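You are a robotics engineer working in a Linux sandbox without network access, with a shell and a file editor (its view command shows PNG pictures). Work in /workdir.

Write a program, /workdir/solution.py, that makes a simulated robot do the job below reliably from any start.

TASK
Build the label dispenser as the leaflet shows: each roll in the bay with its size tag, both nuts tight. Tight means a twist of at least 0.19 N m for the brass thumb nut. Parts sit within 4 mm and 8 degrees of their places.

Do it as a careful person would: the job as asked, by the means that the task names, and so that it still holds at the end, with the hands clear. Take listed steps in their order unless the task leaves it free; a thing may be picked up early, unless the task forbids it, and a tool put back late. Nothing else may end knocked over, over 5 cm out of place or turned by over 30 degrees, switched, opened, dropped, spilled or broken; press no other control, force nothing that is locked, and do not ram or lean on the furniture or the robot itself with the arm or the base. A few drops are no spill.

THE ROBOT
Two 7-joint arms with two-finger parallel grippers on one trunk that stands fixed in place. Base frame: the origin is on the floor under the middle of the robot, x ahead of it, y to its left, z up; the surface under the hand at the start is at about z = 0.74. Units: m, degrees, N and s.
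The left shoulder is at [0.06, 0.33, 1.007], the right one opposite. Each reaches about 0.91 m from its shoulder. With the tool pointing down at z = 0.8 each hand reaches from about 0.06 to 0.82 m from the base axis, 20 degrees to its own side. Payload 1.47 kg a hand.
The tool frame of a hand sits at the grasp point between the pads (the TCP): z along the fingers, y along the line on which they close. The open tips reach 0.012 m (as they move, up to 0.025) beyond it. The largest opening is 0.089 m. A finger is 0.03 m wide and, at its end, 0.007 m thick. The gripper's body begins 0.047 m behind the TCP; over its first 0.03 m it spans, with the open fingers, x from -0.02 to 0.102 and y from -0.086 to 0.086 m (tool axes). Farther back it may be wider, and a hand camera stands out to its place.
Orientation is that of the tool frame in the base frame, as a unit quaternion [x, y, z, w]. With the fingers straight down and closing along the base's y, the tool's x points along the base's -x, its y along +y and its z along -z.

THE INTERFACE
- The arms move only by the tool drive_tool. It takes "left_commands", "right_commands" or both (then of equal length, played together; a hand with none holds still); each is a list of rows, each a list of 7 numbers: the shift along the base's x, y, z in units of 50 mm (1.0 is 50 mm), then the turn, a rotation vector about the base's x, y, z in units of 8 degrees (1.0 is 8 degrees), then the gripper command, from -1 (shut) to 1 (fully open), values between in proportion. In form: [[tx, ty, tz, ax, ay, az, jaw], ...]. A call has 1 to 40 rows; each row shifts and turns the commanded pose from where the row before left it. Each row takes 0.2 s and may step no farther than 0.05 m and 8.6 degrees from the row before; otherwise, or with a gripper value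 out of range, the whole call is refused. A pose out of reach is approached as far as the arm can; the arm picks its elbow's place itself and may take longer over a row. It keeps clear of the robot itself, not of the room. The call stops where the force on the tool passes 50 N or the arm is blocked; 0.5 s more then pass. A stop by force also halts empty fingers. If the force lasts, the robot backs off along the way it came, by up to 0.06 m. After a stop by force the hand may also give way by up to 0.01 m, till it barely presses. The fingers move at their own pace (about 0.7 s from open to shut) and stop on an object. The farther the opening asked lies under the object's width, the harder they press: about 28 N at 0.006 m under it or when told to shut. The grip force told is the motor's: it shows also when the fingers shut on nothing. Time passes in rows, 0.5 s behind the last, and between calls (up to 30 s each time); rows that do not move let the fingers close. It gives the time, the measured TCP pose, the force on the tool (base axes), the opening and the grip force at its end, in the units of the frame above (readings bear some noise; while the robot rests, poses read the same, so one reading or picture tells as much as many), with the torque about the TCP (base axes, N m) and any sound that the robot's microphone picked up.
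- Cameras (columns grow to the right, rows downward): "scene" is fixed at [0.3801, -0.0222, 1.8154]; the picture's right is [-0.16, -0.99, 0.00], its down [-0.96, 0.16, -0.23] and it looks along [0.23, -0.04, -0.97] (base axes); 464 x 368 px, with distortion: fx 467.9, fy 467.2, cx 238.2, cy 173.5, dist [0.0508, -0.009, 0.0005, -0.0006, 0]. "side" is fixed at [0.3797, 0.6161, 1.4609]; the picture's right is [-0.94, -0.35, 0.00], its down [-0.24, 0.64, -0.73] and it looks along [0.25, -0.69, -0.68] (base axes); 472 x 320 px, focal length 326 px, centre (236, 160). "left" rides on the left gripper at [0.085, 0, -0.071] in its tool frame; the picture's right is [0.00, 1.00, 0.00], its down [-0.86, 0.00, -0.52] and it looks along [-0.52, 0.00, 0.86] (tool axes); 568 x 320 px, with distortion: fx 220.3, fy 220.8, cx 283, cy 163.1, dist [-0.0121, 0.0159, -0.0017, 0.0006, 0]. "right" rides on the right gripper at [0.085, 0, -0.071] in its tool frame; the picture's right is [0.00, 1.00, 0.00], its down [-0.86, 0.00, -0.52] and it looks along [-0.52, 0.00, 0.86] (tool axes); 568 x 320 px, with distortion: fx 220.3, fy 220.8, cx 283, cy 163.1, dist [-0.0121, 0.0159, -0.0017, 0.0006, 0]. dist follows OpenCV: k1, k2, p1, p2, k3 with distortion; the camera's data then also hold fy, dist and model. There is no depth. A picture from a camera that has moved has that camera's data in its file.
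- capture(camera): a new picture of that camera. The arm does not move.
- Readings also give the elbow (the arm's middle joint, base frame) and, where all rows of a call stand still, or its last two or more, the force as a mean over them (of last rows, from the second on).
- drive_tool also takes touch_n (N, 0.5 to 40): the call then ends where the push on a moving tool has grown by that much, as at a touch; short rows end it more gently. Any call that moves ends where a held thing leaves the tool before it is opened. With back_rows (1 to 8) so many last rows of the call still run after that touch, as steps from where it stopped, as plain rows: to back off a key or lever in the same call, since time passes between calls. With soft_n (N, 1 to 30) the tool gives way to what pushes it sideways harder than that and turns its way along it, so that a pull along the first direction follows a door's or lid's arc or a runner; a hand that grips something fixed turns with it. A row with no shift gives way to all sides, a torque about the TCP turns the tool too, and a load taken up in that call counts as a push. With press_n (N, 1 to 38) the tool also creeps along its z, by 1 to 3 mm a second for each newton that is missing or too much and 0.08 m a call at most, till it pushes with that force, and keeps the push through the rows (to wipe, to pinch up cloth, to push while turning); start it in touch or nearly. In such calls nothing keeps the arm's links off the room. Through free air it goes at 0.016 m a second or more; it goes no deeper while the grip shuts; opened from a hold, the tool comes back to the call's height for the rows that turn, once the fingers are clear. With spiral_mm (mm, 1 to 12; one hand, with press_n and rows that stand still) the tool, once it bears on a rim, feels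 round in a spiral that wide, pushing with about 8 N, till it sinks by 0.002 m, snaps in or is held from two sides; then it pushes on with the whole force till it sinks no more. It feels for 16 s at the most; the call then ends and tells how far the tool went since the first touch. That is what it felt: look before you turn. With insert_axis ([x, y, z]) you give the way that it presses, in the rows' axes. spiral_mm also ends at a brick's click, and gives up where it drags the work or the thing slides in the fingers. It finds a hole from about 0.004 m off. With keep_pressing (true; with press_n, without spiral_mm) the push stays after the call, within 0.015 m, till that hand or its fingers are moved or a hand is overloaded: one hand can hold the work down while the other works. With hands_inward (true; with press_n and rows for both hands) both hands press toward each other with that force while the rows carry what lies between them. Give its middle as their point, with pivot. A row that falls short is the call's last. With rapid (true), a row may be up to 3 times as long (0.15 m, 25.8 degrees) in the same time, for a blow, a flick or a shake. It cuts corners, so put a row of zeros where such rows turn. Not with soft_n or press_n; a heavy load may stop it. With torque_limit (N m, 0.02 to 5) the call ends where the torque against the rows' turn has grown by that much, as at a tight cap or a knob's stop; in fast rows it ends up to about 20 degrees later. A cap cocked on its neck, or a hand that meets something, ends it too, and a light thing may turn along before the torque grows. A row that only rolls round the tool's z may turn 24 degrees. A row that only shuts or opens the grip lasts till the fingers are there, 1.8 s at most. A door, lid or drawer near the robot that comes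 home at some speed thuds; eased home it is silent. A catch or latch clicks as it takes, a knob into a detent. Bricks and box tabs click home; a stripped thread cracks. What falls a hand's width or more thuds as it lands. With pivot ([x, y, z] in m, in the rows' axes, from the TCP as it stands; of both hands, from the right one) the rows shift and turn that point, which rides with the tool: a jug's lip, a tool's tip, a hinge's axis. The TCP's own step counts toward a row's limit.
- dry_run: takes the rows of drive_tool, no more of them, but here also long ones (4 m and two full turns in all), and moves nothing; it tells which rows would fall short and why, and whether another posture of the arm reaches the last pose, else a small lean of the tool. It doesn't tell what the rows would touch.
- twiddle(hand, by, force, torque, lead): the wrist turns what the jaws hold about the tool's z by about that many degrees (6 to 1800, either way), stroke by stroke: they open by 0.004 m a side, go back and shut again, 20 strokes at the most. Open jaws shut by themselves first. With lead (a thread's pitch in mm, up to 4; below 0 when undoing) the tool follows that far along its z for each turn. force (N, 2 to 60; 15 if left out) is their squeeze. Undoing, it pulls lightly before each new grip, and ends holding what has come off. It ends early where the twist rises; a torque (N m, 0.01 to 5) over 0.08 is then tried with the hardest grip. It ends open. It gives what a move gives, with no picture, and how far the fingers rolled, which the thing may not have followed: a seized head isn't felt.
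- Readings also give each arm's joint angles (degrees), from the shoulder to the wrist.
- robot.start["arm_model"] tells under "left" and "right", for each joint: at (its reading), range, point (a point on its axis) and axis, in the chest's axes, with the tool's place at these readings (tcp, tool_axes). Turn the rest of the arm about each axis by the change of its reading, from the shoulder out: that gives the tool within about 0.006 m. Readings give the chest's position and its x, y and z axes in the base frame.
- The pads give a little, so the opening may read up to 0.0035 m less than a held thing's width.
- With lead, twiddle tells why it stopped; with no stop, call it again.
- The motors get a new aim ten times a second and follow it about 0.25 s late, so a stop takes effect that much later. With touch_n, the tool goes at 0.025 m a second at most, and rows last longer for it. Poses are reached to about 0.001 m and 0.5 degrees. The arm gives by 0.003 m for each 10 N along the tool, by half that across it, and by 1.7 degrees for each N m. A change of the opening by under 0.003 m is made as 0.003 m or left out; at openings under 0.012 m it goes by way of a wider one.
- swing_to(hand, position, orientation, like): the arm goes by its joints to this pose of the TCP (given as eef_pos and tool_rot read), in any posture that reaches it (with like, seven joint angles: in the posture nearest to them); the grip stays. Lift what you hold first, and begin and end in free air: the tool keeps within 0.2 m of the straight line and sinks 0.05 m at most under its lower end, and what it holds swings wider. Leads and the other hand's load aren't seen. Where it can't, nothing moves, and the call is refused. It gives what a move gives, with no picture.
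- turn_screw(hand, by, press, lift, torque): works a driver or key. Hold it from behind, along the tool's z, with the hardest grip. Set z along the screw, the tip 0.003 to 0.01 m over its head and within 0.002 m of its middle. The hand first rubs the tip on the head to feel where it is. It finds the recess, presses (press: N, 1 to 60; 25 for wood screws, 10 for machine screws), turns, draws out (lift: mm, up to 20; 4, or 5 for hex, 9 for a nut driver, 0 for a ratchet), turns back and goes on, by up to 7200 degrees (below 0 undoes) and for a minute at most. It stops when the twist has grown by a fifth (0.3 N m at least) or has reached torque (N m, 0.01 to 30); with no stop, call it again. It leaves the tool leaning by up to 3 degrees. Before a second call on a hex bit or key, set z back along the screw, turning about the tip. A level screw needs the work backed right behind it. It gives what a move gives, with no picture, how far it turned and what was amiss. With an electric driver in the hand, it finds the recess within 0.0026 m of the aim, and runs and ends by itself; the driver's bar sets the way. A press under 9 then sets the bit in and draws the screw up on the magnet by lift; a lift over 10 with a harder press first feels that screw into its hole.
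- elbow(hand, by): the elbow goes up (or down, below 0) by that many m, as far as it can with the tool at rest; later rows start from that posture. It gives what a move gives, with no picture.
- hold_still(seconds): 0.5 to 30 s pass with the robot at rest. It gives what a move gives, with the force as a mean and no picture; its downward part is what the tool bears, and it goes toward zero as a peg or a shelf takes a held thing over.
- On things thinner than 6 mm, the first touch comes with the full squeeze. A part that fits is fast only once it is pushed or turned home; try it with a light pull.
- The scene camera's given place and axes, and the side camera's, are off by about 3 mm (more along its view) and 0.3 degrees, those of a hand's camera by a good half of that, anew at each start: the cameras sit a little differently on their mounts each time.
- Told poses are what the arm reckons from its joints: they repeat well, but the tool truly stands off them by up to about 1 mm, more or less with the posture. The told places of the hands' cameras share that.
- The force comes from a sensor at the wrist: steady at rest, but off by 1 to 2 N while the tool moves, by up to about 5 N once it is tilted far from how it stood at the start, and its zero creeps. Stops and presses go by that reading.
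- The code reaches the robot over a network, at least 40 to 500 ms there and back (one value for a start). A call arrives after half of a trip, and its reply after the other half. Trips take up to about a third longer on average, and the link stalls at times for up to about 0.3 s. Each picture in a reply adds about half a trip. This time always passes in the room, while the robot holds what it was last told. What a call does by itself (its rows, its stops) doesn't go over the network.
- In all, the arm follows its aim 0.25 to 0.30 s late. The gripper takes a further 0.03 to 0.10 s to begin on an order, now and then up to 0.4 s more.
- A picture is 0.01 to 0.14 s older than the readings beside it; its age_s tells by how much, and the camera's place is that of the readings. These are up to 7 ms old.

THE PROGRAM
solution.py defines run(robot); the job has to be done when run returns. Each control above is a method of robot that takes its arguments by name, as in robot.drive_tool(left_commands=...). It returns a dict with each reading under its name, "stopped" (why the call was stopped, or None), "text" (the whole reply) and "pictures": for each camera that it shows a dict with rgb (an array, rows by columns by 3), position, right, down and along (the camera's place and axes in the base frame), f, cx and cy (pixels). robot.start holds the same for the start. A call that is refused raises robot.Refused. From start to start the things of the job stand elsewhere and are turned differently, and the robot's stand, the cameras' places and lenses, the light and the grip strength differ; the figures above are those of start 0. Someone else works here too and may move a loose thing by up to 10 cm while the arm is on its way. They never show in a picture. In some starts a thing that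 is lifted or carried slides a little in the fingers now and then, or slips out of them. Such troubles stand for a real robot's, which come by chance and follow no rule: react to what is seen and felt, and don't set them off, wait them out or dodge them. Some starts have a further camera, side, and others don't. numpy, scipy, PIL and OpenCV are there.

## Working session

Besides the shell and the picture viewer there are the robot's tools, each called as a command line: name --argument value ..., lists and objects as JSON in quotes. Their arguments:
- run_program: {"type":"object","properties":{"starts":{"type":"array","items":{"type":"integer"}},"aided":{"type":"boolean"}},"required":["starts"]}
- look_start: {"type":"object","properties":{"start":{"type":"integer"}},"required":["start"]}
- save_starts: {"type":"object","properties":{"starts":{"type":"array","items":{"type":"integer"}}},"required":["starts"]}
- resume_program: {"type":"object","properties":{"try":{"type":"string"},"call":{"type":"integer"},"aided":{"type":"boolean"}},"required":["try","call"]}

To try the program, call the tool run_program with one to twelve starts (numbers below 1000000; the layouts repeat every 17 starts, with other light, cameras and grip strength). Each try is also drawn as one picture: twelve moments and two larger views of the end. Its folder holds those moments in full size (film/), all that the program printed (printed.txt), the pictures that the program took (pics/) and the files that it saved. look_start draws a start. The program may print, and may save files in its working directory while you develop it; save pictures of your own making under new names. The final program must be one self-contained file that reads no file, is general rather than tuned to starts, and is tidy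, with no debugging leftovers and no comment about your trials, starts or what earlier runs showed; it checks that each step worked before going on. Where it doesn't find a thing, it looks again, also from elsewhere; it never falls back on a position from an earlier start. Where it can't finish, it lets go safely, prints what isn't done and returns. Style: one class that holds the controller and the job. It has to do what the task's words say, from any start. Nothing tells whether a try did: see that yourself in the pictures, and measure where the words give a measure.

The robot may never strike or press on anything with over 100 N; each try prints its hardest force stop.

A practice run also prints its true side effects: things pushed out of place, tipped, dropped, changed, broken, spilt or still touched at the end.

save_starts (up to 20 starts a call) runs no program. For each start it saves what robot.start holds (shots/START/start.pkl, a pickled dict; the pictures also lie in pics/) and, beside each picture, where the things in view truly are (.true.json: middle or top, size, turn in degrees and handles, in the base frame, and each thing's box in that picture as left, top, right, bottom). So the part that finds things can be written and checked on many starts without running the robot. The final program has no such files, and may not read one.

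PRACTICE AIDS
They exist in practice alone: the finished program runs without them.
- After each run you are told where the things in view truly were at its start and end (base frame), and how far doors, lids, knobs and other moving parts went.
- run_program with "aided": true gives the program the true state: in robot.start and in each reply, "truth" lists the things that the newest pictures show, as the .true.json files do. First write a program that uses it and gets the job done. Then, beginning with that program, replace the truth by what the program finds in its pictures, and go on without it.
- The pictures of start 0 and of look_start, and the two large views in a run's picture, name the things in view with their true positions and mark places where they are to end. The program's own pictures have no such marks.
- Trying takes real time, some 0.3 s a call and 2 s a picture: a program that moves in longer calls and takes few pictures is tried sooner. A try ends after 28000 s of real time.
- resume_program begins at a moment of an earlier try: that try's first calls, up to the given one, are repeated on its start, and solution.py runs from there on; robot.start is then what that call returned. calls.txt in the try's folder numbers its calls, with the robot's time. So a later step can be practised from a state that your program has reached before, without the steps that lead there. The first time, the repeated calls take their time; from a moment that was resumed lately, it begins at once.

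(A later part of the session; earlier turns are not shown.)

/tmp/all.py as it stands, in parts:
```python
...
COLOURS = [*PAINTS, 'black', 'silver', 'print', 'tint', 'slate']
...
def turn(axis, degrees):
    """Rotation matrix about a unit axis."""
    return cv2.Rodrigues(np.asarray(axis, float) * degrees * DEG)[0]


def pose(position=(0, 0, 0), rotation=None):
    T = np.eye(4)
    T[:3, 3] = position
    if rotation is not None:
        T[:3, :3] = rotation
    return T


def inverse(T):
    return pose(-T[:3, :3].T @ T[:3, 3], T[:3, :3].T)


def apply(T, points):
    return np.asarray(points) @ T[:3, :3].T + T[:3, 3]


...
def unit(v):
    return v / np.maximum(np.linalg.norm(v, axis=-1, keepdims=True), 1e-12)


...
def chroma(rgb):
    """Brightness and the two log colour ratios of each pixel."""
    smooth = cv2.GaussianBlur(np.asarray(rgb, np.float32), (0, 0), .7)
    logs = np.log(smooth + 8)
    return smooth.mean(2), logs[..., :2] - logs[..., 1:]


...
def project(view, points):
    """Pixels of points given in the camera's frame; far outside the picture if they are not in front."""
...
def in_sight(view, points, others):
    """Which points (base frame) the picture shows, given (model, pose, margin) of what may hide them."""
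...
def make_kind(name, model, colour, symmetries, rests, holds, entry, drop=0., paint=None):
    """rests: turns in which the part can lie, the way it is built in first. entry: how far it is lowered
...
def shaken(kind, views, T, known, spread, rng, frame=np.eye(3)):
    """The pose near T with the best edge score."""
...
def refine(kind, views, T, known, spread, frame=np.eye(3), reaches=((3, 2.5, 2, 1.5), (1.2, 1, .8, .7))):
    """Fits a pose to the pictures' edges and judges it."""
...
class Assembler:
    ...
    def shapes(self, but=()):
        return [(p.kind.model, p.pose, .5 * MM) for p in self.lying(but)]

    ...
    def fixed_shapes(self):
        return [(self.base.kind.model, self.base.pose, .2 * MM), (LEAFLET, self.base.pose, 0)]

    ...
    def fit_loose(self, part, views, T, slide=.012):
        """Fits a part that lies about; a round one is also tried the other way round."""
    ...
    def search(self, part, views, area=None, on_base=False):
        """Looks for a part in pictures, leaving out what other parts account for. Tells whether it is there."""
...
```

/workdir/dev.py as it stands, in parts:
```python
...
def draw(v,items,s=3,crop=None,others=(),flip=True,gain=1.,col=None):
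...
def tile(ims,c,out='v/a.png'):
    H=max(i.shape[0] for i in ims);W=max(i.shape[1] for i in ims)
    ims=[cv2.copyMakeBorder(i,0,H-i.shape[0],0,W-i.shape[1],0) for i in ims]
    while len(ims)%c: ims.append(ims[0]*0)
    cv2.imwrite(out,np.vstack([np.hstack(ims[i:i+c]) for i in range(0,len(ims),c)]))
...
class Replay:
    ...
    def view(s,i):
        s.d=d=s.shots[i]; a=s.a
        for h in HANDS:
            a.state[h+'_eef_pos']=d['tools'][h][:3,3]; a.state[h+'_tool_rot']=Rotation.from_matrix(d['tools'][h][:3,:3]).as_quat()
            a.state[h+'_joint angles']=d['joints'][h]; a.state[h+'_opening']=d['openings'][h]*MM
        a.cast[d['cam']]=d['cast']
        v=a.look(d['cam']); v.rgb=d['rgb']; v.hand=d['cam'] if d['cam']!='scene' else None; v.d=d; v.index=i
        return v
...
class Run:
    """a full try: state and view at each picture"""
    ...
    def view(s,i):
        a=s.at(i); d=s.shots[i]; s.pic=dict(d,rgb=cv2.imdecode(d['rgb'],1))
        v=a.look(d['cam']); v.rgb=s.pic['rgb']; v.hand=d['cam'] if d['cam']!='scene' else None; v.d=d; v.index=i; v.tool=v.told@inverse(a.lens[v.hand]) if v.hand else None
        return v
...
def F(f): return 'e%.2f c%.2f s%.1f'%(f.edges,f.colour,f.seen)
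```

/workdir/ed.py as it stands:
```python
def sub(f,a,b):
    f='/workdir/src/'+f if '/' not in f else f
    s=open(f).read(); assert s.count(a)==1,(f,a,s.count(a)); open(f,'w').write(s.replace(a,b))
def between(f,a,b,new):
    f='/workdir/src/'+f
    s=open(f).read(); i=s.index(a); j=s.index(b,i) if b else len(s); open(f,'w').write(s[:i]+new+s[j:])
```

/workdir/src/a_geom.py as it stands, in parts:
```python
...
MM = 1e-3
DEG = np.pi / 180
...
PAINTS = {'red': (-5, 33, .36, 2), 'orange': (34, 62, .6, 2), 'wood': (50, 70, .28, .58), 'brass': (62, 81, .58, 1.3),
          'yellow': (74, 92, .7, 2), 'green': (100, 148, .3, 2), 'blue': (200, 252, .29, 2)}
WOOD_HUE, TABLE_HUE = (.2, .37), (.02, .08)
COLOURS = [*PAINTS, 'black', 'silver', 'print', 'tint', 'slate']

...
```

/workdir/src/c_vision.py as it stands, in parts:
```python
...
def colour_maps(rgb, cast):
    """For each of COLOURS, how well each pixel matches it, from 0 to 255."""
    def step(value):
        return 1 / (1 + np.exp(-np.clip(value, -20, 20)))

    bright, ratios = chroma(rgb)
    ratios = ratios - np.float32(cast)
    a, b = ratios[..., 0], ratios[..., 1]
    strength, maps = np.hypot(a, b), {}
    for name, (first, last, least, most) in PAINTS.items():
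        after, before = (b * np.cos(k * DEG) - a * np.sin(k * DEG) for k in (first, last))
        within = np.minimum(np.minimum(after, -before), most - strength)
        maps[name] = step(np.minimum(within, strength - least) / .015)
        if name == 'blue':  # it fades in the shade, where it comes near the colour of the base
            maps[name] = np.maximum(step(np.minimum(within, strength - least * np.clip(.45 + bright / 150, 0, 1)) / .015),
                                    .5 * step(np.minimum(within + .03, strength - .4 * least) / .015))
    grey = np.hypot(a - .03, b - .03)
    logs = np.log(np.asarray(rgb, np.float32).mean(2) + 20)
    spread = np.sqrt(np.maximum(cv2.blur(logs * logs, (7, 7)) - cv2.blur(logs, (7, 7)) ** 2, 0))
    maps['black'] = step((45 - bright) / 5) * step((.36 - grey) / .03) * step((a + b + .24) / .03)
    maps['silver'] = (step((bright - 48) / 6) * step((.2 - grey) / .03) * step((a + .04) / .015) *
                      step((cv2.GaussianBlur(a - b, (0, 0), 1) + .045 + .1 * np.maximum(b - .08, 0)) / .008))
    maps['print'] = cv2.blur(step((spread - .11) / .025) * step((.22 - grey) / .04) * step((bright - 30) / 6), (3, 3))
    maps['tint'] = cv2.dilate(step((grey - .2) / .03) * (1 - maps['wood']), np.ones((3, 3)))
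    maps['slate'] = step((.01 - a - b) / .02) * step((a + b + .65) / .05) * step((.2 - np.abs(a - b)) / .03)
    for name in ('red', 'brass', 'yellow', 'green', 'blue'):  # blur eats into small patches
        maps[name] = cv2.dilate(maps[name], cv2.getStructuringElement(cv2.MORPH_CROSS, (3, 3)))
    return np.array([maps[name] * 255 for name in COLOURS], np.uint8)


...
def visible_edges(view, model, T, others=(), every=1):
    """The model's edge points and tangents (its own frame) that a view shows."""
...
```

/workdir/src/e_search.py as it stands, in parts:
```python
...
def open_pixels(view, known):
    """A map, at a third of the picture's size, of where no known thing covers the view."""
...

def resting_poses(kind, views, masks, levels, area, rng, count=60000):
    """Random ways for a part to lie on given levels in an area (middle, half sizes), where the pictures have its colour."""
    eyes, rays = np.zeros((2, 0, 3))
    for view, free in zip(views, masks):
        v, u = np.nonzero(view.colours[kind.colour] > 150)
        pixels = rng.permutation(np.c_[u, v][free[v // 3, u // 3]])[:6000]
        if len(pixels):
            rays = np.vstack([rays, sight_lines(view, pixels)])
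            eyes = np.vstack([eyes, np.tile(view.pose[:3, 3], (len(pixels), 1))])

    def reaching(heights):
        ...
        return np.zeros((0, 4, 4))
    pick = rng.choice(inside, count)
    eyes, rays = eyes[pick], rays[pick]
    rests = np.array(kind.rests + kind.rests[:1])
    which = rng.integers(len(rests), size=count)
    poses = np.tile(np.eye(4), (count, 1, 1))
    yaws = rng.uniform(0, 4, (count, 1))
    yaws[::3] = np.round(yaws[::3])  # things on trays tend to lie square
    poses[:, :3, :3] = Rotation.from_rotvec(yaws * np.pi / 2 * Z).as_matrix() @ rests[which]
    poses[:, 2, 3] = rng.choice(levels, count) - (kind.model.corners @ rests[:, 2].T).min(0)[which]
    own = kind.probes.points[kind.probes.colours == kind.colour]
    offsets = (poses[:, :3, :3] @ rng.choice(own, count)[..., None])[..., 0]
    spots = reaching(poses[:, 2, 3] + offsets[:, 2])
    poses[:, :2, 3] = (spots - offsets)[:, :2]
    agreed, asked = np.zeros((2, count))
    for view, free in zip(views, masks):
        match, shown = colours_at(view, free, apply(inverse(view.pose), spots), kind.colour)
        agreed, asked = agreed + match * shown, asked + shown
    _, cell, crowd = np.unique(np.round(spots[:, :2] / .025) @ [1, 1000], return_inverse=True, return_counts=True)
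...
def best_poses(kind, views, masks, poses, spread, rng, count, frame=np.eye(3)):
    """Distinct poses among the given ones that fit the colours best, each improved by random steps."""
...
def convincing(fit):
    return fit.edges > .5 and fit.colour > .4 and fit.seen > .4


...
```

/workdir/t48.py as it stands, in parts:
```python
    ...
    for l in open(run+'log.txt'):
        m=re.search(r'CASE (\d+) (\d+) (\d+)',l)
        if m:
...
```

```bash
cd /workdir && export OMP_NUM_THREADS=1 OPENBLAS_NUM_THREADS=1 && cat > t49.py <<'E'
from dev import *
ims=[]
R=Run('020_start122')
for i in range(20,25):
    v=R.view(i); ims.append(draw(v,[],2,(np.array([.533,-.021,.757]),200,150)))
R=Run('019_start103')
for i in range(24,31):
    v=R.view(i); ims.append(draw(v,[],2,(np.array([.63,-.15,.76]),200,150)))
tile(ims,4)
E
python t49.py
```

```text
(no output)
```

View /workdir/v/a.png

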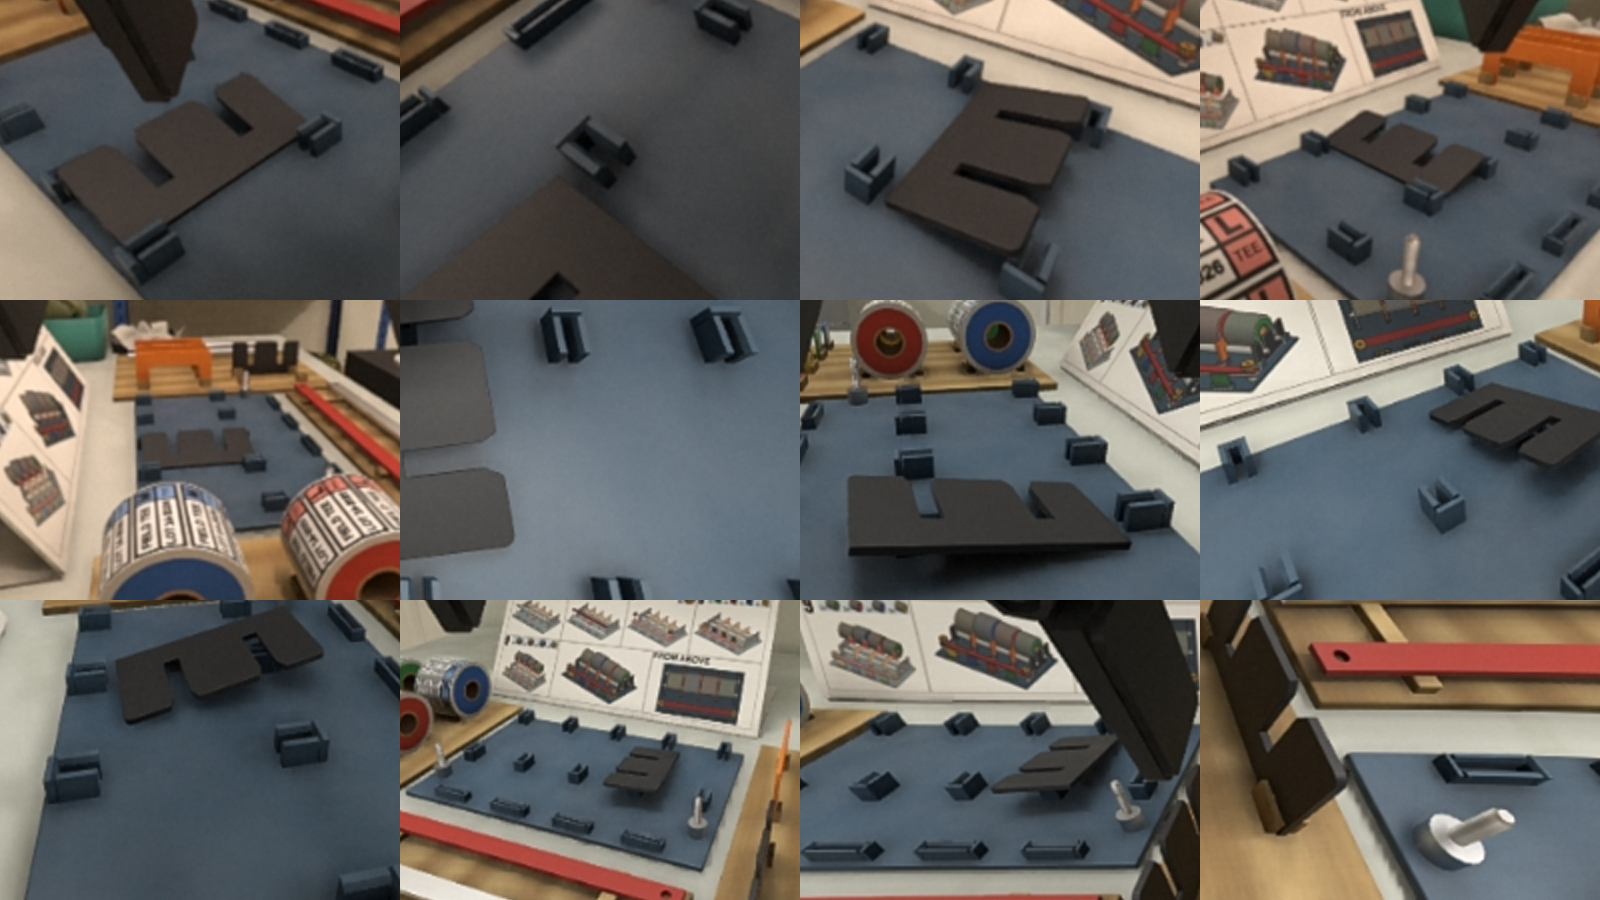

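```bash
cd /workdir && export OMP_NUM_THREADS=1 OPENBLAS_NUM_THREADS=1 && cat > t49.py <<'E'
from dev import *
ims=[]
for run,i0,c in (('125',78,[0.517, 0.046, 0.749]),('125',94,[0.471, 0.236, 0.749]),('125',102,[0.48, 0.183, 0.749]),('134',80,[0.443, -0.104, 0.749]),('123',66,[0.498, -0.106, 0.752]),('134',96,[0.365, 0.101, 0.754])):
    R=Run('020_start'+run)
    for i in range(i0-2,i0+5):
        v=R.view(i); ims.append(draw(v,[],3,(np.array(c) if i>=i0 else R.a.parts[{78:11,94:13,102:14,80:12,66:12,96:14}[i0]].pose[:3,3],76,60)))
tile(ims,7)
E
python t49.py
```

```text
(no output)
```

View /workdir/v/a.png

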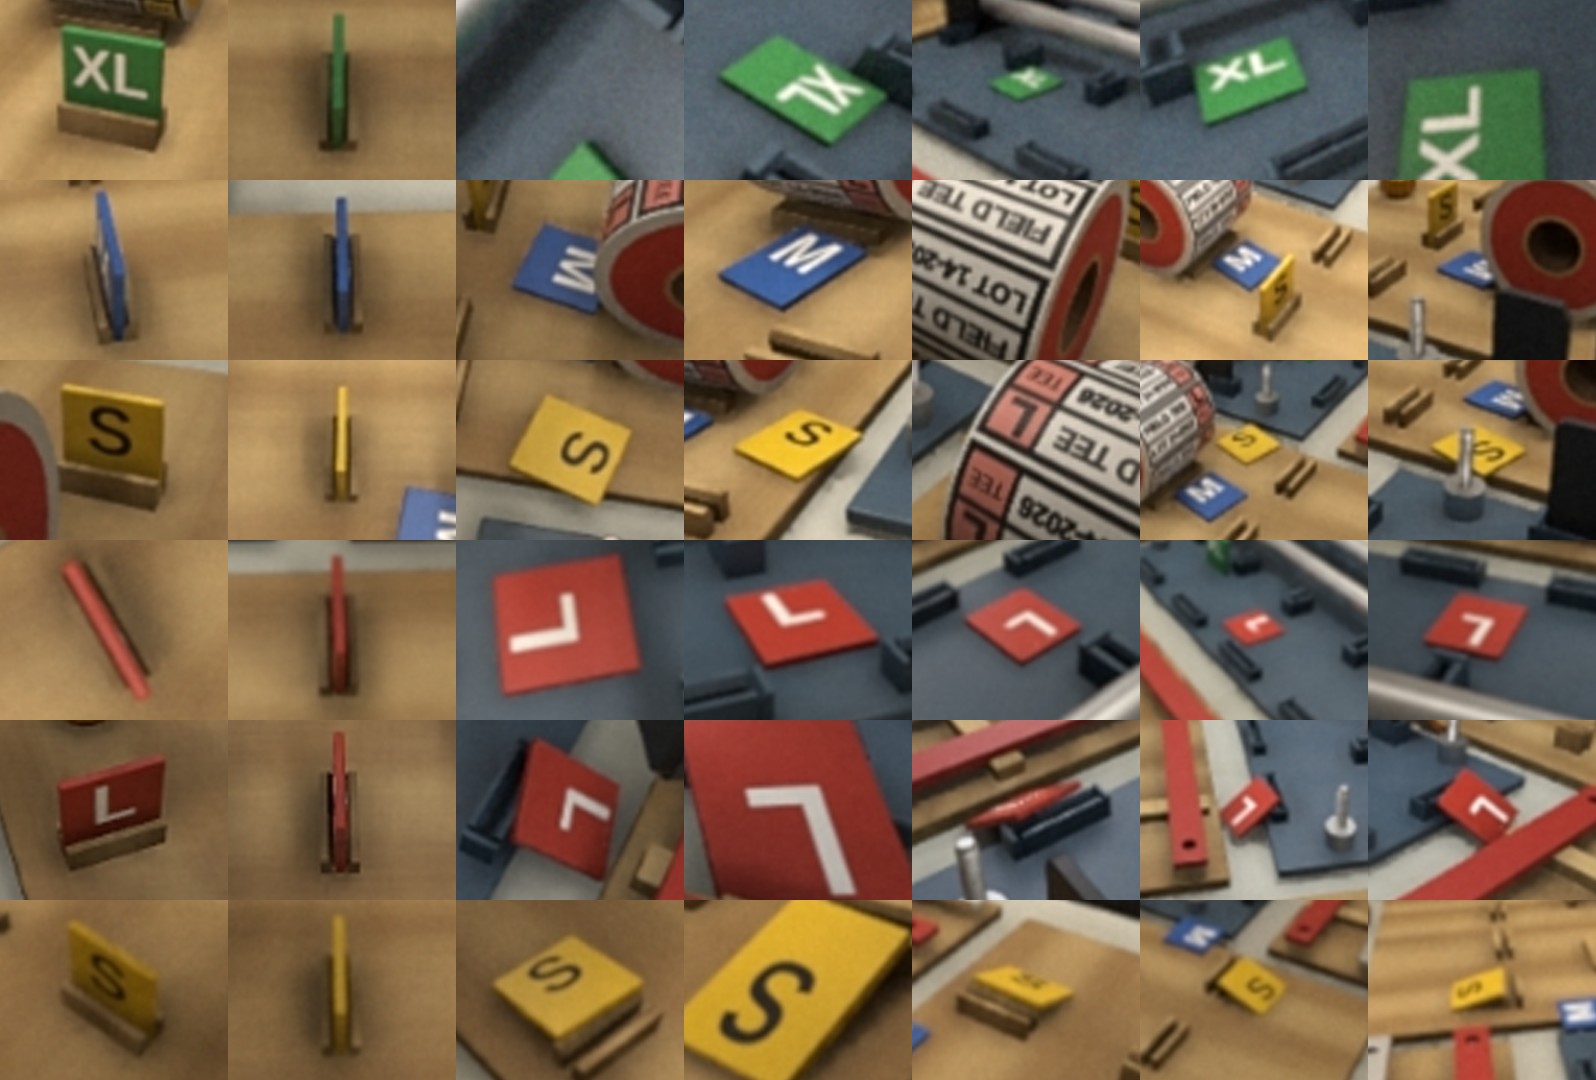

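```bash
cd /workdir && python - <<'E'
import re,glob,numpy as np,collections
D=collections.defaultdict(list);S=collections.defaultdict(list);H=collections.defaultdict(list)
for f in glob.glob('runs/019_*/log.txt'):
    cur=None
    for l in open(f):
        m=re.search(r'===== \d+ (.*)',l)
        if m: cur=m[1].split()[-1] if 'strip' not in m[1] else m[1]
        m=re.search(r'locate (.*) e(\S+) c(\S+) s(\S+)',l)
        if m and float(m[2])>.5 and float(m[3])>.4: D[m[1].split()[-1] if 'strip' not in m[1] else m[1]].append((float(m[2]),float(m[3])))
        m=re.search(r'sits True e(\S+) c(\S+)',l)
        if m: S[cur].append((float(m[1]),float(m[2])))
for T in D,S:
    for k,v in T.items():
        v=np.array(v); print(k,len(v),'e',np.percentile(v[:,0],[0,5,25,50]).round(2),'c',np.percentile(v[:,1],[0,5,25,50]).round(2))
    print()
E
sed -n '/===== 4 divider/,/===== 5 div/p' runs/019_start108/log.txt | cut -c1-150 | grep -v "stop drive" | head -70
```

```text
cheek 24 e [0.69 0.75 0.78 0.79] c [0.44 0.45 0.58 0.74]
roller 27 e [0.64 0.69 0.74 0.76] c [0.45 0.48 0.52 0.54]
divider 38 e [0.51 0.57 0.86 0.88] c [0.44 0.47 0.86 0.89]
silver strip 10 e [0.72 0.76 0.83 0.88] c [0.62 0.65 0.69 0.73]
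red strip 18 e [0.74 0.74 0.74 0.78] c [0.99 0.99 0.99 0.99]
nut 21 e [0.66 0.66 0.73 0.77] c [0.81 0.87 0.91 0.95]
tag 37 e [0.66 0.67 0.71 0.82] c [0.52 0.65 0.8  0.9 ]
roll 56 e [0.65 0.67 0.72 0.76] c [0.5  0.5  0.5  0.85]

cheek 20 e [0.78 0.78 0.79 0.82] c [0.62 0.65 0.69 0.75]
roller 20 e [0.74 0.74 0.76 0.77] c [0.65 0.66 0.72 0.74]
divider 30 e [0.89 0.9  0.92 0.92] c [0.49 0.73 0.81 0.87]
silver strip 10 e [0.85 0.85 0.88 0.9 ] c [0.84 0.86 0.92 0.93]
red strip 9 e [0.83 0.83 0.85 0.89] c [0.99 0.99 0.99 0.99]
nut 40 e [0.66 0.7  0.76 0.79] c [0.66 0.72 0.8  0.83]
tag 36 e [0.74 0.75 0.81 0.88] c [0.53 0.59 0.76 0.84]
roll 108 e [0.59 0.66 0.74 0.78] c [0.32 0.5  0.74 0.87]

c197  p52  t 342 cpu  75 ===== 4 divider
c202  p54  t 348 cpu  75   locate divider e0.86 c0.89 s1.2 [ 585.  -200.1  775.1] axis [-0. -0. 10.] moved 1.1
c202  p54  t 348 cpu  76   plan divider right 0.4 tilt 0/0 16 16 
c212  p55  t 363 cpu  76   picked w3.9 hover e0.92 c0.79 s0.3 [ 0.  -0.1 -0. ] mm [ 0. -0. -0.] deg
c216  p55  t 370 cpu  76   NO WATCHER
c217  p56  t 370 cpu  76   hold 2.4 [1.3 0.2 0.5] mm [-0.1 -0.9  0.1] deg
c219  p57  t 372 cpu  76   hold 1.6 [ 0.5 -0.1  1.5] mm [-0.1 -0.   0. ] deg
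c226  p57  t 382 cpu  76    lower short 4.9 F [ 0.2 -3.1  6.7]
c228  p58  t 384 cpu  76   hold 1.0 [0.5 0.2 0.8] mm [-0.  -0.   0.1] deg
c235  p58  t 394 cpu  76    lower short 5.1 F [-1.1 -2.8  6.7]
c237  p59  t 397 cpu  77   hold 0.7 [0.5 0.  0.4] mm [-0. -0.  0.] deg
c243  p59  t 406 cpu  77    lower short 5.8 F [ 3.8 -1.3  8.9]
c245  p60  t 408 cpu  77   hold 1.1 [ 0.3 -0.3  0.9] mm [ 0.  -0.   0.1] deg
c251  p60  t 418 cpu  77    lower short 6.3 F [ 1.3 -3.5  9.7]
c253  p61  t 420 cpu  77   hold 1.0 [-0.2  0.6  0.7] mm [-0.1  0.  -0. ] deg
c259  p61  t 429 cpu  77    lower short 6.7 F [ 1.4  0.6 11.2]
c261  p62  t 432 cpu  77   hold 1.1 [ 0.2 -0.5  0.8] mm [ 0.1 -0.   0.1] deg
c266  p62  t 439 cpu  77    lower short 19.5 F [-1.2 -1.7 -0.7]
c268  p63  t 441 cpu  77   hold 1.7 [-0.1 -0.  -1.4] mm [-0.2  0.  -0.3] deg
c274  p63  t 451 cpu  77    lower short 10.8 F [-1.1 -1.8  1.3]
c278  p63  t 463 cpu  77    lower short 21.1 F [-0.4 -0.5  0.3]
c280  p63  t 467 cpu  77   SETBACK <run_path>.Setback: the divider does not go into its seat | e0.94 c0.47 s0.3
c281  p63  t 469 cpu  77 ===== 4 divider
c286  p65  t 475 cpu  78   locate divider e0.64 c0.75 s1.3 [ 585.5 -199.5  783. ] axis [ 0.1  0.  10. ] moved 1.8
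c286  p65  t 475 cpu  78   plan divider right 0.4 tilt 0/0 16 16 
c296  p66  t 492 cpu  78   picked w3.9 hover e0.91 c0.90 s0.6 [ 0.1 -0.1 -0.1] mm [-0.   0.   0.1] deg
c300  p66  t 498 cpu  78   NO WATCHER
c301  p67  t 498 cpu  78   hold 1.8 [ 1.3  0.8 -0.8] mm [0.  0.  0.1] deg
c307  p67  t 508 cpu  78    lower short 9.4 F [1.8 0.6 0.1]
c309  p68  t 510 cpu  79   hold 1.4 [-0.4 -0.7 -1. ] mm [0.1 0.  0.1] deg
c317  p68  t 522 cpu  79    lower short 8.6 F [-0.8 -0.8  1. ]
c319  p69  t 524 cpu  79   hold 1.5 [ 0.   0.5 -1.1] mm [-0.2  0.  -0.1] deg
c327  p69  t 536 cpu  79    lower short 7.3 F [1.4 0.6 0.7]
c329  p70  t 538 cpu  79   hold 0.7 [ 0.  -0.3 -0.4] mm [ 0.  -0.   0.1] deg
c335  p70  t 547 cpu  79    lower short 7.0 F [-1.3 -3.1 11.3]
c337  p71  t 549 cpu  79   hold 0.7 [ 0.3 -0.1  0.5] mm [-0.1  0.  -0.1] deg
c345  p71  t 561 cpu  79    lower short 7.3 F [-1.1 -0.7 10.3]
c347  p72  t 563 cpu  79   hold 1.7 [ 0.  -0.3 -0.2] mm [0.1 1.3 0. ] deg
c353  p72  t 572 cpu  79    lower short 24.9 F [-0.7 -0.5 -0.4]
c355  p73  t 573 cpu  79   hold 0.7 [-0.1  0.   0.6] mm [-0.1  0.  -0. ] deg
c363  p73  t 588 cpu  79    lower short 17.7 F [-1.  -1.2  1.7]
c367  p73  t 599 cpu  79    lower short 19.1 F [-0.5 -0.8  0.2]
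c369  p73  t 603 cpu  79   SETBACK <run_path>.Setback: the divider does not go into its seat | e0.70 c0.53 s0.2
c369  p73  t 603 cpu  79 ===== 4 divider
c375  p75  t 609 cpu  80   locate divider e0.51 c0.44 s1.0 [ 579.4 -199.3  794.2] axis [-0.  -0.1 10. ] moved 8.3
c375  p75  t 609 cpu  80   plan divider right 0.4 tilt 0/0 16 16 
c383  p76  t 622 cpu  80   SETBACK <run_path>.Setback: the fingers miss the divider | e0.81 c0.86 s0.4
c384  p76  t 624 cpu  80 ===== 4 divider
c389  p78  t 630 cpu  81   locate divider e0.58 c0.47 s1.1 [ 579.7 -198.9  794. ] axis [ 0.  -0.2 10. ] moved 1.1
c389  p78  t 630 cpu  81   plan divider right 2.4 tilt 0/0 16 16 
c399  p79  t 645 cpu  81   SETBACK <run_path>.Setback: the fingers miss the divider | e0.70 c0.86 s0.3
c400  p79  t 647 cpu  81 ===== 4 divider
c405  p81  t 652 cpu  81   locate divider e0.57 c0.47 s1.1 [ 580.4 -199.3  794.1] axis [ 0.  -0.1 10. ] moved 1.3
c405  p81  t 652 cpu  82   plan divider right 3.6 tilt 44/45 16 16 
c416  p82  t 672 cpu  82   picked w3.9 hover e0.42 c0.65 s0.6 [ 0.2 -0.4  0.2] mm [-0.   0.   0.5] deg
c425  p84  t 688 cpu  83   hold 20.3 [ -1.8   0.5 -20. ] mm [ 0.3 -0.  -0.1] deg
c428  p86  t 690 cpu  83   hold 0.7 [ 0.2 -0.6  0.2] mm [-0. -0. -0.] deg
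c432  p86  t 697 cpu  83    lower short 2.2 F [-1.3 -0.2  2.5]
c436  p88  t 701 cpu  83   sits True e0.90 c0.84 s1.1 [ 0.2 -1.3 -0.8] mm [ 1.2  0.9 -0.3] deg
c436  p88  t 701 cpu  83 ===== 5 divider
```

```bash
cd /workdir && export OMP_NUM_THREADS=1 OPENBLAS_NUM_THREADS=1 && cp -r src src_bak020 && cat > t49.py <<'E'
from dev import *
# colours of the flat cheek vs its surroundings
for run,idx,c in (('020_start122',range(20,25),[.533,-.021,.757]),('019_start103',range(24,31),[.63,-.15,.76]),('020_start127',range(38,43),[0.545, -0.241, 0.773])):
    R=Run(run); V=[R.view(i) for i in idx]; a=R.a; p=a.parts[0]; k=p.kind
    if '127' in run: p=a.parts[1]
    rng=np.random.default_rng(0); terms=None
    best=None
    G0=[pose(c,turn(Z,y)@r) for y in range(0,360,15) for r in k.rests[:2]]
    fits=[]
    for T in G0:
        T=shaken(k,V,T,[],[.012,.012,.005,.15,.15,.15],rng); fits.append(refine(k,V,T,[],[.005]*3+[.1]*3))
    f=max(fits,key=lambda f:f.edges); print(run,F(f),f.pose[:3,3]*1000,f.pose[2,:3])
    for v in V:
        T=f.pose; pr=k.probes; C=inverse(v.pose)@T
        seen=(unit(inverse(C)[:3,3]-pr.points)*pr.normals).sum(1)>.2; seen[seen]=in_sight(v,apply(T,pr.points[seen]),[])
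        if seen.sum()<5: continue
        u,w=(project(v,apply(C,pr.points[seen]))+.5).astype(int).T
        br,ra=chroma(v.rgb); ra=ra-a.cast[v.camera]
        sl=v.colours[COLOURS.index('slate')]>200
        print('   ',np.percentile(br[w,u],[10,50,90]),'a+b',np.percentile(ra[w,u].sum(1),[10,50,90]),'a-b',np.percentile(ra[w,u]@[1,-1],[10,50,90]),'| slate',np.percentile(br[sl],[10,50,90]),np.percentile(ra[sl].sum(1),[50,90,97]))
E
python t49.py
```

```text
020_start122 e0.80 c0.19 s3.0 [533.22 -21.1  756.95] [-0.    0.97  0.25]
    [31.47 56.58 60.49] a+b [-0.08  0.05  0.06] a-b [-0.02  0.01  0.02] | slate [39.4  63.83 83.86] [-0.23 -0.14 -0.06]
    [44.5  52.86 60.04] a+b [0.05 0.06 0.07] a-b [-0.02 -0.01  0.  ] | slate [40.17 68.95 87.95] [-0.17 -0.11 -0.06]
    [29.57 55.57 57.88] a+b [-0.03  0.05  0.07] a-b [-0.02  0.    0.02] | slate [50.21 91.57 98.37] [-0.26 -0.18 -0.07]
    [41.19 56.71 64.37] a+b [-0.15  0.04  0.06] a-b [-0.03  0.01  0.03] | slate [39.59 77.82 88.23] [-0.26 -0.14 -0.05]
    [56.74 63.73 70.87] a+b [-0.16  0.01  0.05] a-b [-0.01  0.01  0.02] | slate [ 46.84  78.99 112.85] [-0.25 -0.06 -0.03]
019_start103 e0.25 c0.04 s2.5 [ 634.1  -158.55  753.65] [ 0.48 -0.05  0.88]
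    [ 60.07 121.7  133.98] a+b [-0.22 -0.17 -0.15] a-b [-0.03 -0.01 -0.  ] | slate [ 53.89 100.43 124.76] [-0.23 -0.15 -0.08]
    [35.09 81.74 95.84] a+b [-0.31 -0.26  0.04] a-b [-0.06 -0.04  0.01] | slate [ 33.99  86.27 101.3 ] [-0.22 -0.13 -0.05]
    [ 54.71  94.9  103.14] a+b [-0.35 -0.31 -0.27] a-b [-0.06 -0.05 -0.03] | slate [ 54.06 100.71 113.36] [-0.27 -0.17 -0.04]
    [38.27 70.82 79.21] a+b [-0.35 -0.29 -0.24] a-b [-0.07 -0.04 -0.02] | slate [39.48 75.3  84.16] [-0.28 -0.17 -0.05]
    [61.   93.33 99.37] a+b [-0.32 -0.29 -0.25] a-b [-0.05 -0.04 -0.03] | slate [46.25 85.91 98.79] [-0.26 -0.06 -0.03]
    [35.41 85.09 98.54] a+b [-0.29 -0.25  0.05] a-b [-0.05 -0.03  0.  ] | slate [40.28 83.85 98.15] [-0.26 -0.09 -0.04]
020_start127 e0.75 c0.85 s2.9 [ 545.97 -241.94  774.12] [ 0.   -0.41  0.91]
    [12.42 18.19 34.06] a+b [0.05 0.26 0.34] a-b [-0.05  0.    0.05] | slate [ 61.46  94.17 115.25] [-0.22 -0.12 -0.1 ]
    [ 6.56 11.88 29.83] a+b [-0.19 -0.06  0.11] a-b [-0.09 -0.03  0.01] | slate [16.82 58.42 83.22] [-0.25 -0.12 -0.05]
    [18.13 25.27 40.12] a+b [-0.05  0.2   0.24] a-b [-0.02  0.01  0.04] | slate [38.44 82.28 91.66] [-0.24 -0.12 -0.05]
    [22.29 30.98 67.07] a+b [-0.    0.25  1.87] a-b [-0.32 -0.    0.06] | slate [43.42 78.73 91.19] [-0.24 -0.07 -0.03]
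    [22.78 53.41 64.75] a+b [-0.06  0.04  0.11] a-b [-0.05 -0.02  0.  ] | slate [ 49.07  88.62 103.52] [-0.22 -0.16 -0.08]
```

```bash
cd /workdir && export OMP_NUM_THREADS=1 OPENBLAS_NUM_THREADS=1 && python - <<'E'
from ed import *
sub('a_geom.py',"COLOURS = [*PAINTS, 'black', 'silver', 'print', 'tint', 'slate']","COLOURS = [*PAINTS, 'black', 'dark', 'silver', 'print', 'tint', 'slate']")
sub('c_vision.py',"    maps['silver'] = (step((bright - 48)","""    maps['dark'] = np.maximum(maps['black'], step((100 - bright) / 6) * step((.15 - grey) / .03) * step((a + b + .05) / .02))
    maps['silver'] = (step((bright - 48)""")
between('e_search.py','def resting_poses','    eyes, rays = np.zeros','''def resting_poses(kind, views, masks, levels, area, rng, tilt=0., count=60000):
    """Random ways for a part to lie on given levels in an area (middle, half sizes), where the pictures have its colour.

    Most of them lean, by about tilt."""
''')
sub('e_search.py',"""    poses[:, :3, :3] = Rotation.from_rotvec(yaws * np.pi / 2 * Z).as_matrix() @ rests[which]
    poses[:, 2, 3] = rng.choice(levels, count) - (kind.model.corners @ rests[:, 2].T).min(0)[which]
""","""    leans = rng.normal(size=(count, 3)) * [tilt, tilt, 0] * rng.choice([0, .5, 1.2], (count, 1))
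    poses[:, :3, :3] = (Rotation.from_rotvec(leans) * Rotation.from_rotvec(yaws * np.pi / 2 * Z)).as_matrix() @ rests[which]
    poses[:, 2, 3] = rng.choice(levels, count) - (np.float32(poses[:, 2, :3]) @ np.float32(kind.model.corners.T)).min(1)
""")
E
cat > t50.py <<'E'
from dev import *
import re
def hunt(self, part, views, area, hints=()):
    kind = part.kind
    masks = [open_pixels(view, self.shapes([part]) + self.fixed_shapes()[1:]) for view in views]
    levels = self.table + np.array([0, 0, 8, 8, 8, 8, 16, 21, 28, 38, 50, 62]) * MM
    tilt = min(35*DEG, 25*MM/kind.model.radius)
    guesses = resting_poses(kind, views, masks, levels, area, self.rng, tilt)
    swing = min(25 * DEG, 8 * MM / kind.model.radius)
    spread = np.array([6 * MM, 6 * MM, 4 * MM, swing, swing, swing])
    fits=[]
    for T in [*hints,*best_poses(kind, views, masks, guesses, spread, self.rng, 6)]:
        fit = self.fit(part, views, T, spread/2.5, slide=.045)
        fits.append(fit)
    fits.sort(key=lambda f:-f.quality)
    return fits
CASES=[]
runs=sys.argv[1:] or ['122','123','125','127','131','134']
for n in runs:
    run='runs/020_start%s/'%n
    R=Run(run.rstrip('/')); found={}; ims=[]
    dark=make_kind('cheek',R.a.parts[0].kind.model,'dark',[np.eye(3),turn(Z,180)],R.a.parts[0].kind.rests,R.a.parts[0].kind.grips,13)
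    for l in open(run+'log.txt'):
        m=re.search(r'CASE (\d+) (\d+) (\d+)',l)
        if not m: continue
        k,i,j=map(int,m.groups()); c=np.array(l.split('[')[1].split(']')[0].split(),float)*MM
        V=[R.view(q) for q in range(i,j)]; a=R.a; p=a.parts[k]
        for q,T in found.items(): a.parts[q].pose=T
        if k<2: p.kind=dark
        p.pose=None; t=time.time()
        fits=hunt(a,p,V,(c,(.18,.18)))
        if not fits: print(n,k,p.kind.name,'none'); continue
        f=fits[0]
        for _ in range(2): f=max(f,a.fit_loose(p,V,f.pose),key=lambda f:f.quality)
        print(n,k,p.kind.name,F(f),f.pose[:3,3]*1000,'up',f.pose[2,:3],'others',[round(g.quality,2) for g in fits],'%.1fs'%(time.time()-t),flush=True)
        if convincing(f): found[k]=f.pose
        CASES.append(dict(run=n,k=k,i=i,j=j,fit=f,found=dict(found)))
        best=sorted(V,key=lambda v:-len(visible_edges(v,p.kind.model,f.pose,a.shapes([p]))[0])/np.linalg.norm(v.pose[:3,3]-f.pose[:3,3]))[:2]
        for v in best:
            r=p.kind.model.radius*220/np.linalg.norm(v.pose[:3,3]-f.pose[:3,3]); w=int(np.clip(2.6*r,70,316))
            im=draw(v,[(p.kind.model,f.pose)],260/w,(f.pose[:3,3],w,int(w*.8))); cv2.putText(im,'%d %s'%(k,F(f)),(3,14),0,.45,(255,255,255)); ims.append(im)
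    tile(ims,6,'v/d%s.png'%n)
    pickle.dump([dict(c,fit=vars(c['fit'])) for c in CASES if c['run']==n],open('o1/cases%s.pkl'%n,'wb'))
E
(python t50.py 122 123 125 > o1/h1.txt 2>&1 &  python t50.py 127 131 134 > o1/h2.txt 2>&1; wait); cat o1/h1.txt o1/h2.txt
```

```text
bash: o1/h2.txt: Not a directory
bash: o1/h1.txt: Not a directory
cat: o1/h1.txt: Not a directory
cat: o1/h2.txt: Not a directory
```

```bash
cd /workdir && export OMP_NUM_THREADS=1 OPENBLAS_NUM_THREADS=1 && mkdir -p dd && sed -i "s#o1/cases#dd/cases#" t50.py && (python t50.py 122 123 125 > dd/h1.txt 2>&1 &  python t50.py 127 131 134 > dd/h2.txt 2>&1; wait); cat dd/h1.txt dd/h2.txt | cut -c1-150
```

```text
122 0 cheek e0.81 c0.94 s2.5 [533.21 -21.17 757.05] up [ 0.   -0.97  0.25] others [np.float64(0.76), np.float64(0.75), np.float64(0.27), np.float64(0.
122 1 cheek e0.70 c0.63 s2.7 [ 433.02 -267.48  775.52] up [-0.   -0.01  1.  ] others [np.float64(0.44), np.float64(0.44), np.float64(0.23), np.float64
122 4 divider e0.74 c0.94 s3.0 [ 552.37 -119.56  758.2 ] up [0.14 0.99 0.01] others [np.float64(0.7), np.float64(0.69), np.float64(0.69)] 2.1s
122 5 divider e0.82 c0.95 s1.8 [ 595.11 -152.65  756.63] up [-0.16  0.96  0.23] others [np.float64(0.78), np.float64(0.54), np.float64(0.31), np.float
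122 11 XL tag e0.71 c0.92 s1.9 [455.17 141.59 763.95] up [0.   0.01 1.  ] others [np.float64(0.65), np.float64(0.65), np.float64(0.65), np.float64(0.6
122 12 L tag e0.78 c0.99 s3.2 [415.03  56.38 769.9 ] up [0.46 0.02 0.89] others [np.float64(0.77), np.float64(0.76), np.float64(0.76), np.float64(0.76
122 2 roller e0.74 c0.61 s12.3 [ 516.6  -260.14  762.71] up [ 0.04  1.   -0.08] others [np.float64(0.46), np.float64(0.45), np.float64(0.44), np.float
122 13 M tag e0.54 c0.62 s0.7 [484.26   9.23 747.8 ] up [-0.08  0.94 -0.32] others [np.float64(0.34), np.float64(0.29), np.float64(0.18), np.float64(0
122 3 roller e0.69 c0.47 s15.4 [ 498.34 -389.04  756.53] up [-0.15  0.99 -0.  ] others [np.float64(0.32), np.float64(0.32), np.float64(0.32), np.float
122 7 silver strip e0.80 c0.90 s2.9 [391.43 -45.36 743.33] up [ 0.   -0.01  1.  ] others [np.float64(0.72), np.float64(0.72), np.float64(0.71), np.flo
122 9 nut e0.78 c0.91 s2.3 [410.4  147.68 756.68] up [-0.08 -0.01  1.  ] others [np.float64(0.71), np.float64(0.71), np.float64(0.71), np.float64(0.45
122 16 L roll e0.77 c0.92 s2.2 [616.42 134.35 784.63] up [ 0.14  0.99 -0.  ] others [np.float64(0.68), np.float64(0.66), np.float64(0.44), np.float64(
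122 8 red strip e0.88 c0.99 s3.3 [388.23 -44.52 750.15] up [-0.    0.13  0.99] others [np.float64(0.88), np.float64(0.88), np.float64(0.88), np.float6
122 17 M roll e0.72 c0.86 s3.3 [523.1   70.18 786.75] up [ 0.16  0.99 -0.  ] others [np.float64(0.61), np.float64(0.61), np.float64(0.61), np.float64(
123 4 divider e0.84 c0.78 s2.8 [644.78 -45.78 775.04] up [-0.    0.01  1.  ] others [np.float64(0.65), np.float64(0.11), np.float64(0.11), np.float64(
123 5 divider e0.87 c0.72 s2.2 [655.4  -53.01 775.64] up [0.   0.01 1.  ] others [np.float64(0.59), np.float64(0.51), np.float64(0.17), np.float64(0.0
123 6 divider e0.80 c0.95 s1.8 [ 627.69 -152.69  762.25] up [0.   0.66 0.75] others [np.float64(0.76), np.float64(0.75), np.float64(0.21), np.float64(
123 11 XL tag e0.87 c0.97 s1.9 [549.4  181.16 764.43] up [ 0.   -0.01  1.  ] others [np.float64(0.84), np.float64(0.83), np.float64(0.61), np.float64(
123 12 L tag e0.77 c0.99 s3.6 [ 497.53 -104.53  752.22] up [-0.18  0.85  0.5 ] others [np.float64(0.76), np.float64(0.54), np.float64(0.54)] 2.1s
123 13 M tag e0.74 c0.89 s2.6 [551.75  89.56 749.3 ] up [-0.02  1.   -0.04] others [np.float64(0.63), np.float64(0.23), np.float64(0.19), np.float64(0
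123 14 S tag e0.80 c0.92 s2.2 [497.8  220.2  764.18] up [-0.01 -0.03  1.  ] others [np.float64(0.73), np.float64(0.7), np.float64(0.69), np.float64(0.
123 10 nut e0.70 c0.69 s2.6 [535.27  -5.79 756.98] up [ 0.03 -0.05  1.  ] others [np.float64(0.47), np.float64(0.47), np.float64(0.32), np.float64(0.3
123 15 XL roll e0.38 c0.18 s2.3 [529.88 199.5  788.07] up [-0.57 -0.64 -0.51] others [np.float64(0.07), np.float64(0.04), np.float64(0.04), np.float64
123 18 S roll e0.78 c0.95 s2.8 [571.67 308.83 780.09] up [0.85 0.53 0.01] others [np.float64(0.73), np.float64(0.73)] 2.5s
123 2 roller e0.68 c0.73 s12.2 [ 661.85 -197.28  769.67] up [-0.02  1.   -0.  ] others [np.float64(0.5), np.float64(0.5), np.float64(0.49), np.float64
123 7 silver strip e0.85 c0.83 s3.5 [427.81  -4.57 758.18] up [-0.    0.01  1.  ] others [np.float64(0.71), np.float64(0.71), np.float64(0.71), np.flo
123 3 roller e0.77 c0.83 s14.2 [624.25 -88.96 808.94] up [0.36 0.93 0.04] others [np.float64(0.63), np.float64(0.56), np.float64(0.56), np.float64(0.5
123 8 red strip e0.76 c0.94 s3.2 [489.11   3.56 743.29] up [-0.   -0.08  1.  ] others [np.float64(0.71), np.float64(0.71), np.float64(0.7), np.float64
125 4 divider e0.76 c0.91 s2.3 [ 620.93 -138.54  783.52] up [-0.31 -0.01  0.95] others [np.float64(0.68), np.float64(0.68), np.float64(0.67), np.float
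125 5 divider e0.78 c0.93 s2.0 [ 625.8  -146.95  750.77] up [-0.   -1.   -0.01] others [np.float64(0.72), np.float64(0.66), np.float64(0.38), np.float
125 6 divider e0.64 c0.98 s2.7 [ 594.59 -189.91  763.46] up [-0. -1.  0.] others [np.float64(0.63), np.float64(0.62), np.float64(0.23), np.float64(0.2
125 11 XL tag e0.71 c0.97 s2.0 [519.21  45.81 749.23] up [0.02 1.   0.03] others [np.float64(0.67), np.float64(0.66), np.float64(0.66)] 1.7s
125 12 L tag e0.72 c0.94 s2.6 [474.13  24.6  765.02] up [-0.   -0.02  1.  ] others [np.float64(0.68), np.float64(0.58), np.float64(0.5)] 1.8s
125 13 M tag e0.71 c0.89 s2.4 [471.76 236.05 748.95] up [-0.01 -1.   -0.02] others [np.float64(0.63), np.float64(0.6), np.float64(0.5)] 1.5s
125 14 S tag e0.79 c0.93 s2.9 [480.81 182.08 749.55] up [-0. -1.  0.] others [np.float64(0.73), np.float64(0.73), np.float64(0.73), np.float64(0.63)] 
125 9 nut e0.80 c0.91 s2.9 [410.23 277.18 755.73] up [ 0.04 -0.02  1.  ] others [np.float64(0.72), np.float64(0.72), np.float64(0.71), np.float64(0.71
125 10 nut e0.64 c0.87 s0.5 [567.25  45.79 760.65] up [ 0.5   0.19 -0.85] others [np.float64(0.49), np.float64(0.43), np.float64(0.34), np.float64(0.2
125 15 XL roll e0.72 c0.89 s2.9 [659.66 177.17 780.92] up [-0.49  0.87  0.  ] others [np.float64(0.64), np.float64(0.6), np.float64(0.59), np.float64(
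125 18 S roll e0.82 c0.78 s3.2 [582.77 167.04 777.19] up [-0.  0.  1.] others [np.float64(0.64), np.float64(0.61), np.float64(0.54), np.float64(0.53),
125 7 silver strip e0.70 c0.78 s3.4 [371.44   4.99 758.47] up [-0.01 -0.    1.  ] others [np.float64(0.55), np.float64(0.55), np.float64(0.55), np.flo
125 8 red strip e0.88 c0.98 s3.0 [441.84   6.21 742.09] up [ 0.   -0.05  1.  ] others [np.float64(0.86), np.float64(0.86), np.float64(0.86), np.float6
127 0 cheek e0.72 c0.88 s2.5 [ 547.65 -250.35  775.87] up [-0.  0.  1.] others [np.float64(0.63), np.float64(0.62), np.float64(0.37)] 2.2s
127 1 cheek e0.75 c0.90 s1.6 [ 527.84 -277.6   759.97] up [-0.01 -0.78  0.62] others [np.float64(0.6), np.float64(0.28), np.float64(0.25), np.float64(
127 4 divider e0.72 c0.77 s3.4 [595.48 -95.06 789.35] up [ 0.   -0.02  1.  ] others [np.float64(0.54), np.float64(0.31), np.float64(0.28)] 2.1s
127 5 divider e0.72 c0.93 s2.6 [ 610.66 -249.75  766.56] up [ 0.06  1.   -0.05] others [np.float64(0.67), np.float64(0.67), np.float64(0.49), np.float
127 11 XL tag e0.81 c0.93 s1.6 [442.77 132.48 748.4 ] up [ 0.02 -1.   -0.02] others [np.float64(0.74), np.float64(0.66)] 1.2s
127 12 L tag e0.72 c0.99 s3.7 [467.41 -93.3  756.51] up [0.07 0.94 0.34] others [np.float64(0.71), np.float64(0.68)] 1.7s
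131 11 XL tag e0.75 c0.90 s2.8 [567.85 273.26 764.37] up [ 0.01 -0.01  1.  ] others [np.float64(0.68), np.float64(0.57), np.float64(0.56), np.float64(
131 12 L tag e0.78 c0.96 s2.5 [547.01 172.72 764.37] up [ 0.   -0.01  1.  ] others [np.float64(0.76), np.float64(0.74), np.float64(0.64)] 1.7s
131 13 M tag e0.73 c0.98 s3.7 [557.12  73.35 755.21] up [ 0.09 -0.94  0.34] others [np.float64(0.72), np.float64(0.72), np.float64(0.72), np.float64(0
131 14 S tag e0.90 c0.68 s2.5 [565.21 139.26 764.07] up [-0.    0.01  1.  ] others [np.float64(0.61), np.float64(0.6), np.float64(0.6), np.float64(0.5
131 9 nut e0.64 c0.90 s2.1 [495.26 355.37 753.6 ] up [0.26 0.84 0.47] others [np.float64(0.57), np.float64(0.51), np.float64(0.49), np.float64(0.49), 
131 10 nut e0.81 c0.67 s2.2 [582.12  94.91 760.43] up [ 0.05 -1.   -0.01] others [np.float64(0.38), np.float64(0.37), np.float64(0.37), np.float64(0.3
131 15 XL roll e0.80 c0.88 s2.5 [772.92 159.28 778.97] up [-0.94 -0.25 -0.23] others [np.float64(0.31), np.float64(0.3), np.float64(0.28), np.float64(
131 18 S roll e0.79 c0.76 s2.4 [678.12 171.43 780.06] up [-0.13  0.99 -0.03] others [np.float64(0.6), np.float64(0.59), np.float64(0.58), np.float64(0
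131 7 silver strip e0.79 c0.81 s3.0 [540.01  -8.3  748.12] up [-0.01  0.3   0.95] others [np.float64(0.64), np.float64(0.64), np.float64(0.64), np.flo
131 8 red strip e0.84 c0.99 s3.3 [558.42  -0.04 759.94] up [-0.02 -0.16  0.99] others [np.float64(0.83), np.float64(0.83), np.float64(0.83), np.float6
134 4 divider e0.80 c0.87 s3.0 [ 570.51 -175.69  785.03] up [-0.35  0.03  0.94] others [np.float64(0.69), np.float64(0.29), np.float64(0.14), np.float
134 5 divider e0.86 c0.86 s2.9 [ 542.55 -317.93  775.9 ] up [ 0.   -0.01  1.  ] others [np.float64(0.73), np.float64(0.73), np.float64(0.23)] 2.3s
134 6 divider e0.79 c0.95 s1.8 [ 589.67 -151.57  766.4 ] up [ 0.43  0.9  -0.01] others [np.float64(0.75), np.float64(0.65), np.float64(0.58), np.float
134 11 XL tag e0.75 c0.80 s2.2 [465.89 -17.97 764.66] up [0.02 0.01 1.  ] others [np.float64(0.6), np.float64(0.55)] 1.5s
134 12 L tag e0.84 c0.99 s3.1 [ 443.09 -104.63  749.77] up [-0.01 -1.   -0.  ] others [np.float64(0.83), np.float64(0.81), np.float64(0.57)] 2.1s
134 13 M tag e0.72 c0.94 s2.9 [426.21  69.93 749.99] up [ 0.   -1.   -0.03] others [np.float64(0.68), np.float64(0.68), np.float64(0.62)] 2.1s
134 14 S tag e0.72 c0.96 s3.8 [365.58 100.66 754.38] up [-0.02 -0.96  0.28] others [np.float64(0.69), np.float64(0.56)] 1.9s
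134 15 XL roll e0.70 c0.87 s2.9 [606.81  64.53 782.58] up [-0.62  0.79  0.03] others [np.float64(0.61), np.float64(0.6), np.float64(0.51), np.float64(
134 18 S roll e0.74 c0.79 s3.0 [520.74  81.94 780.34] up [-0.27  0.96  0.02] others [np.float64(0.58), np.float64(0.58), np.float64(0.57), np.float64(
134 7 silver strip e0.62 c0.41 s3.3 [422.68 -94.92 756.2 ] up [-0.    0.05  1.  ] others [np.float64(0.25), np.float64(0.24), np.float64(0.24), np.flo
134 8 red strip e0.73 c0.96 s3.3 [390.46 -97.8  745.63] up [-0.    0.29  0.96] others [np.float64(0.7), np.float64(0.7), np.float64(0.7), np.float64(0
```

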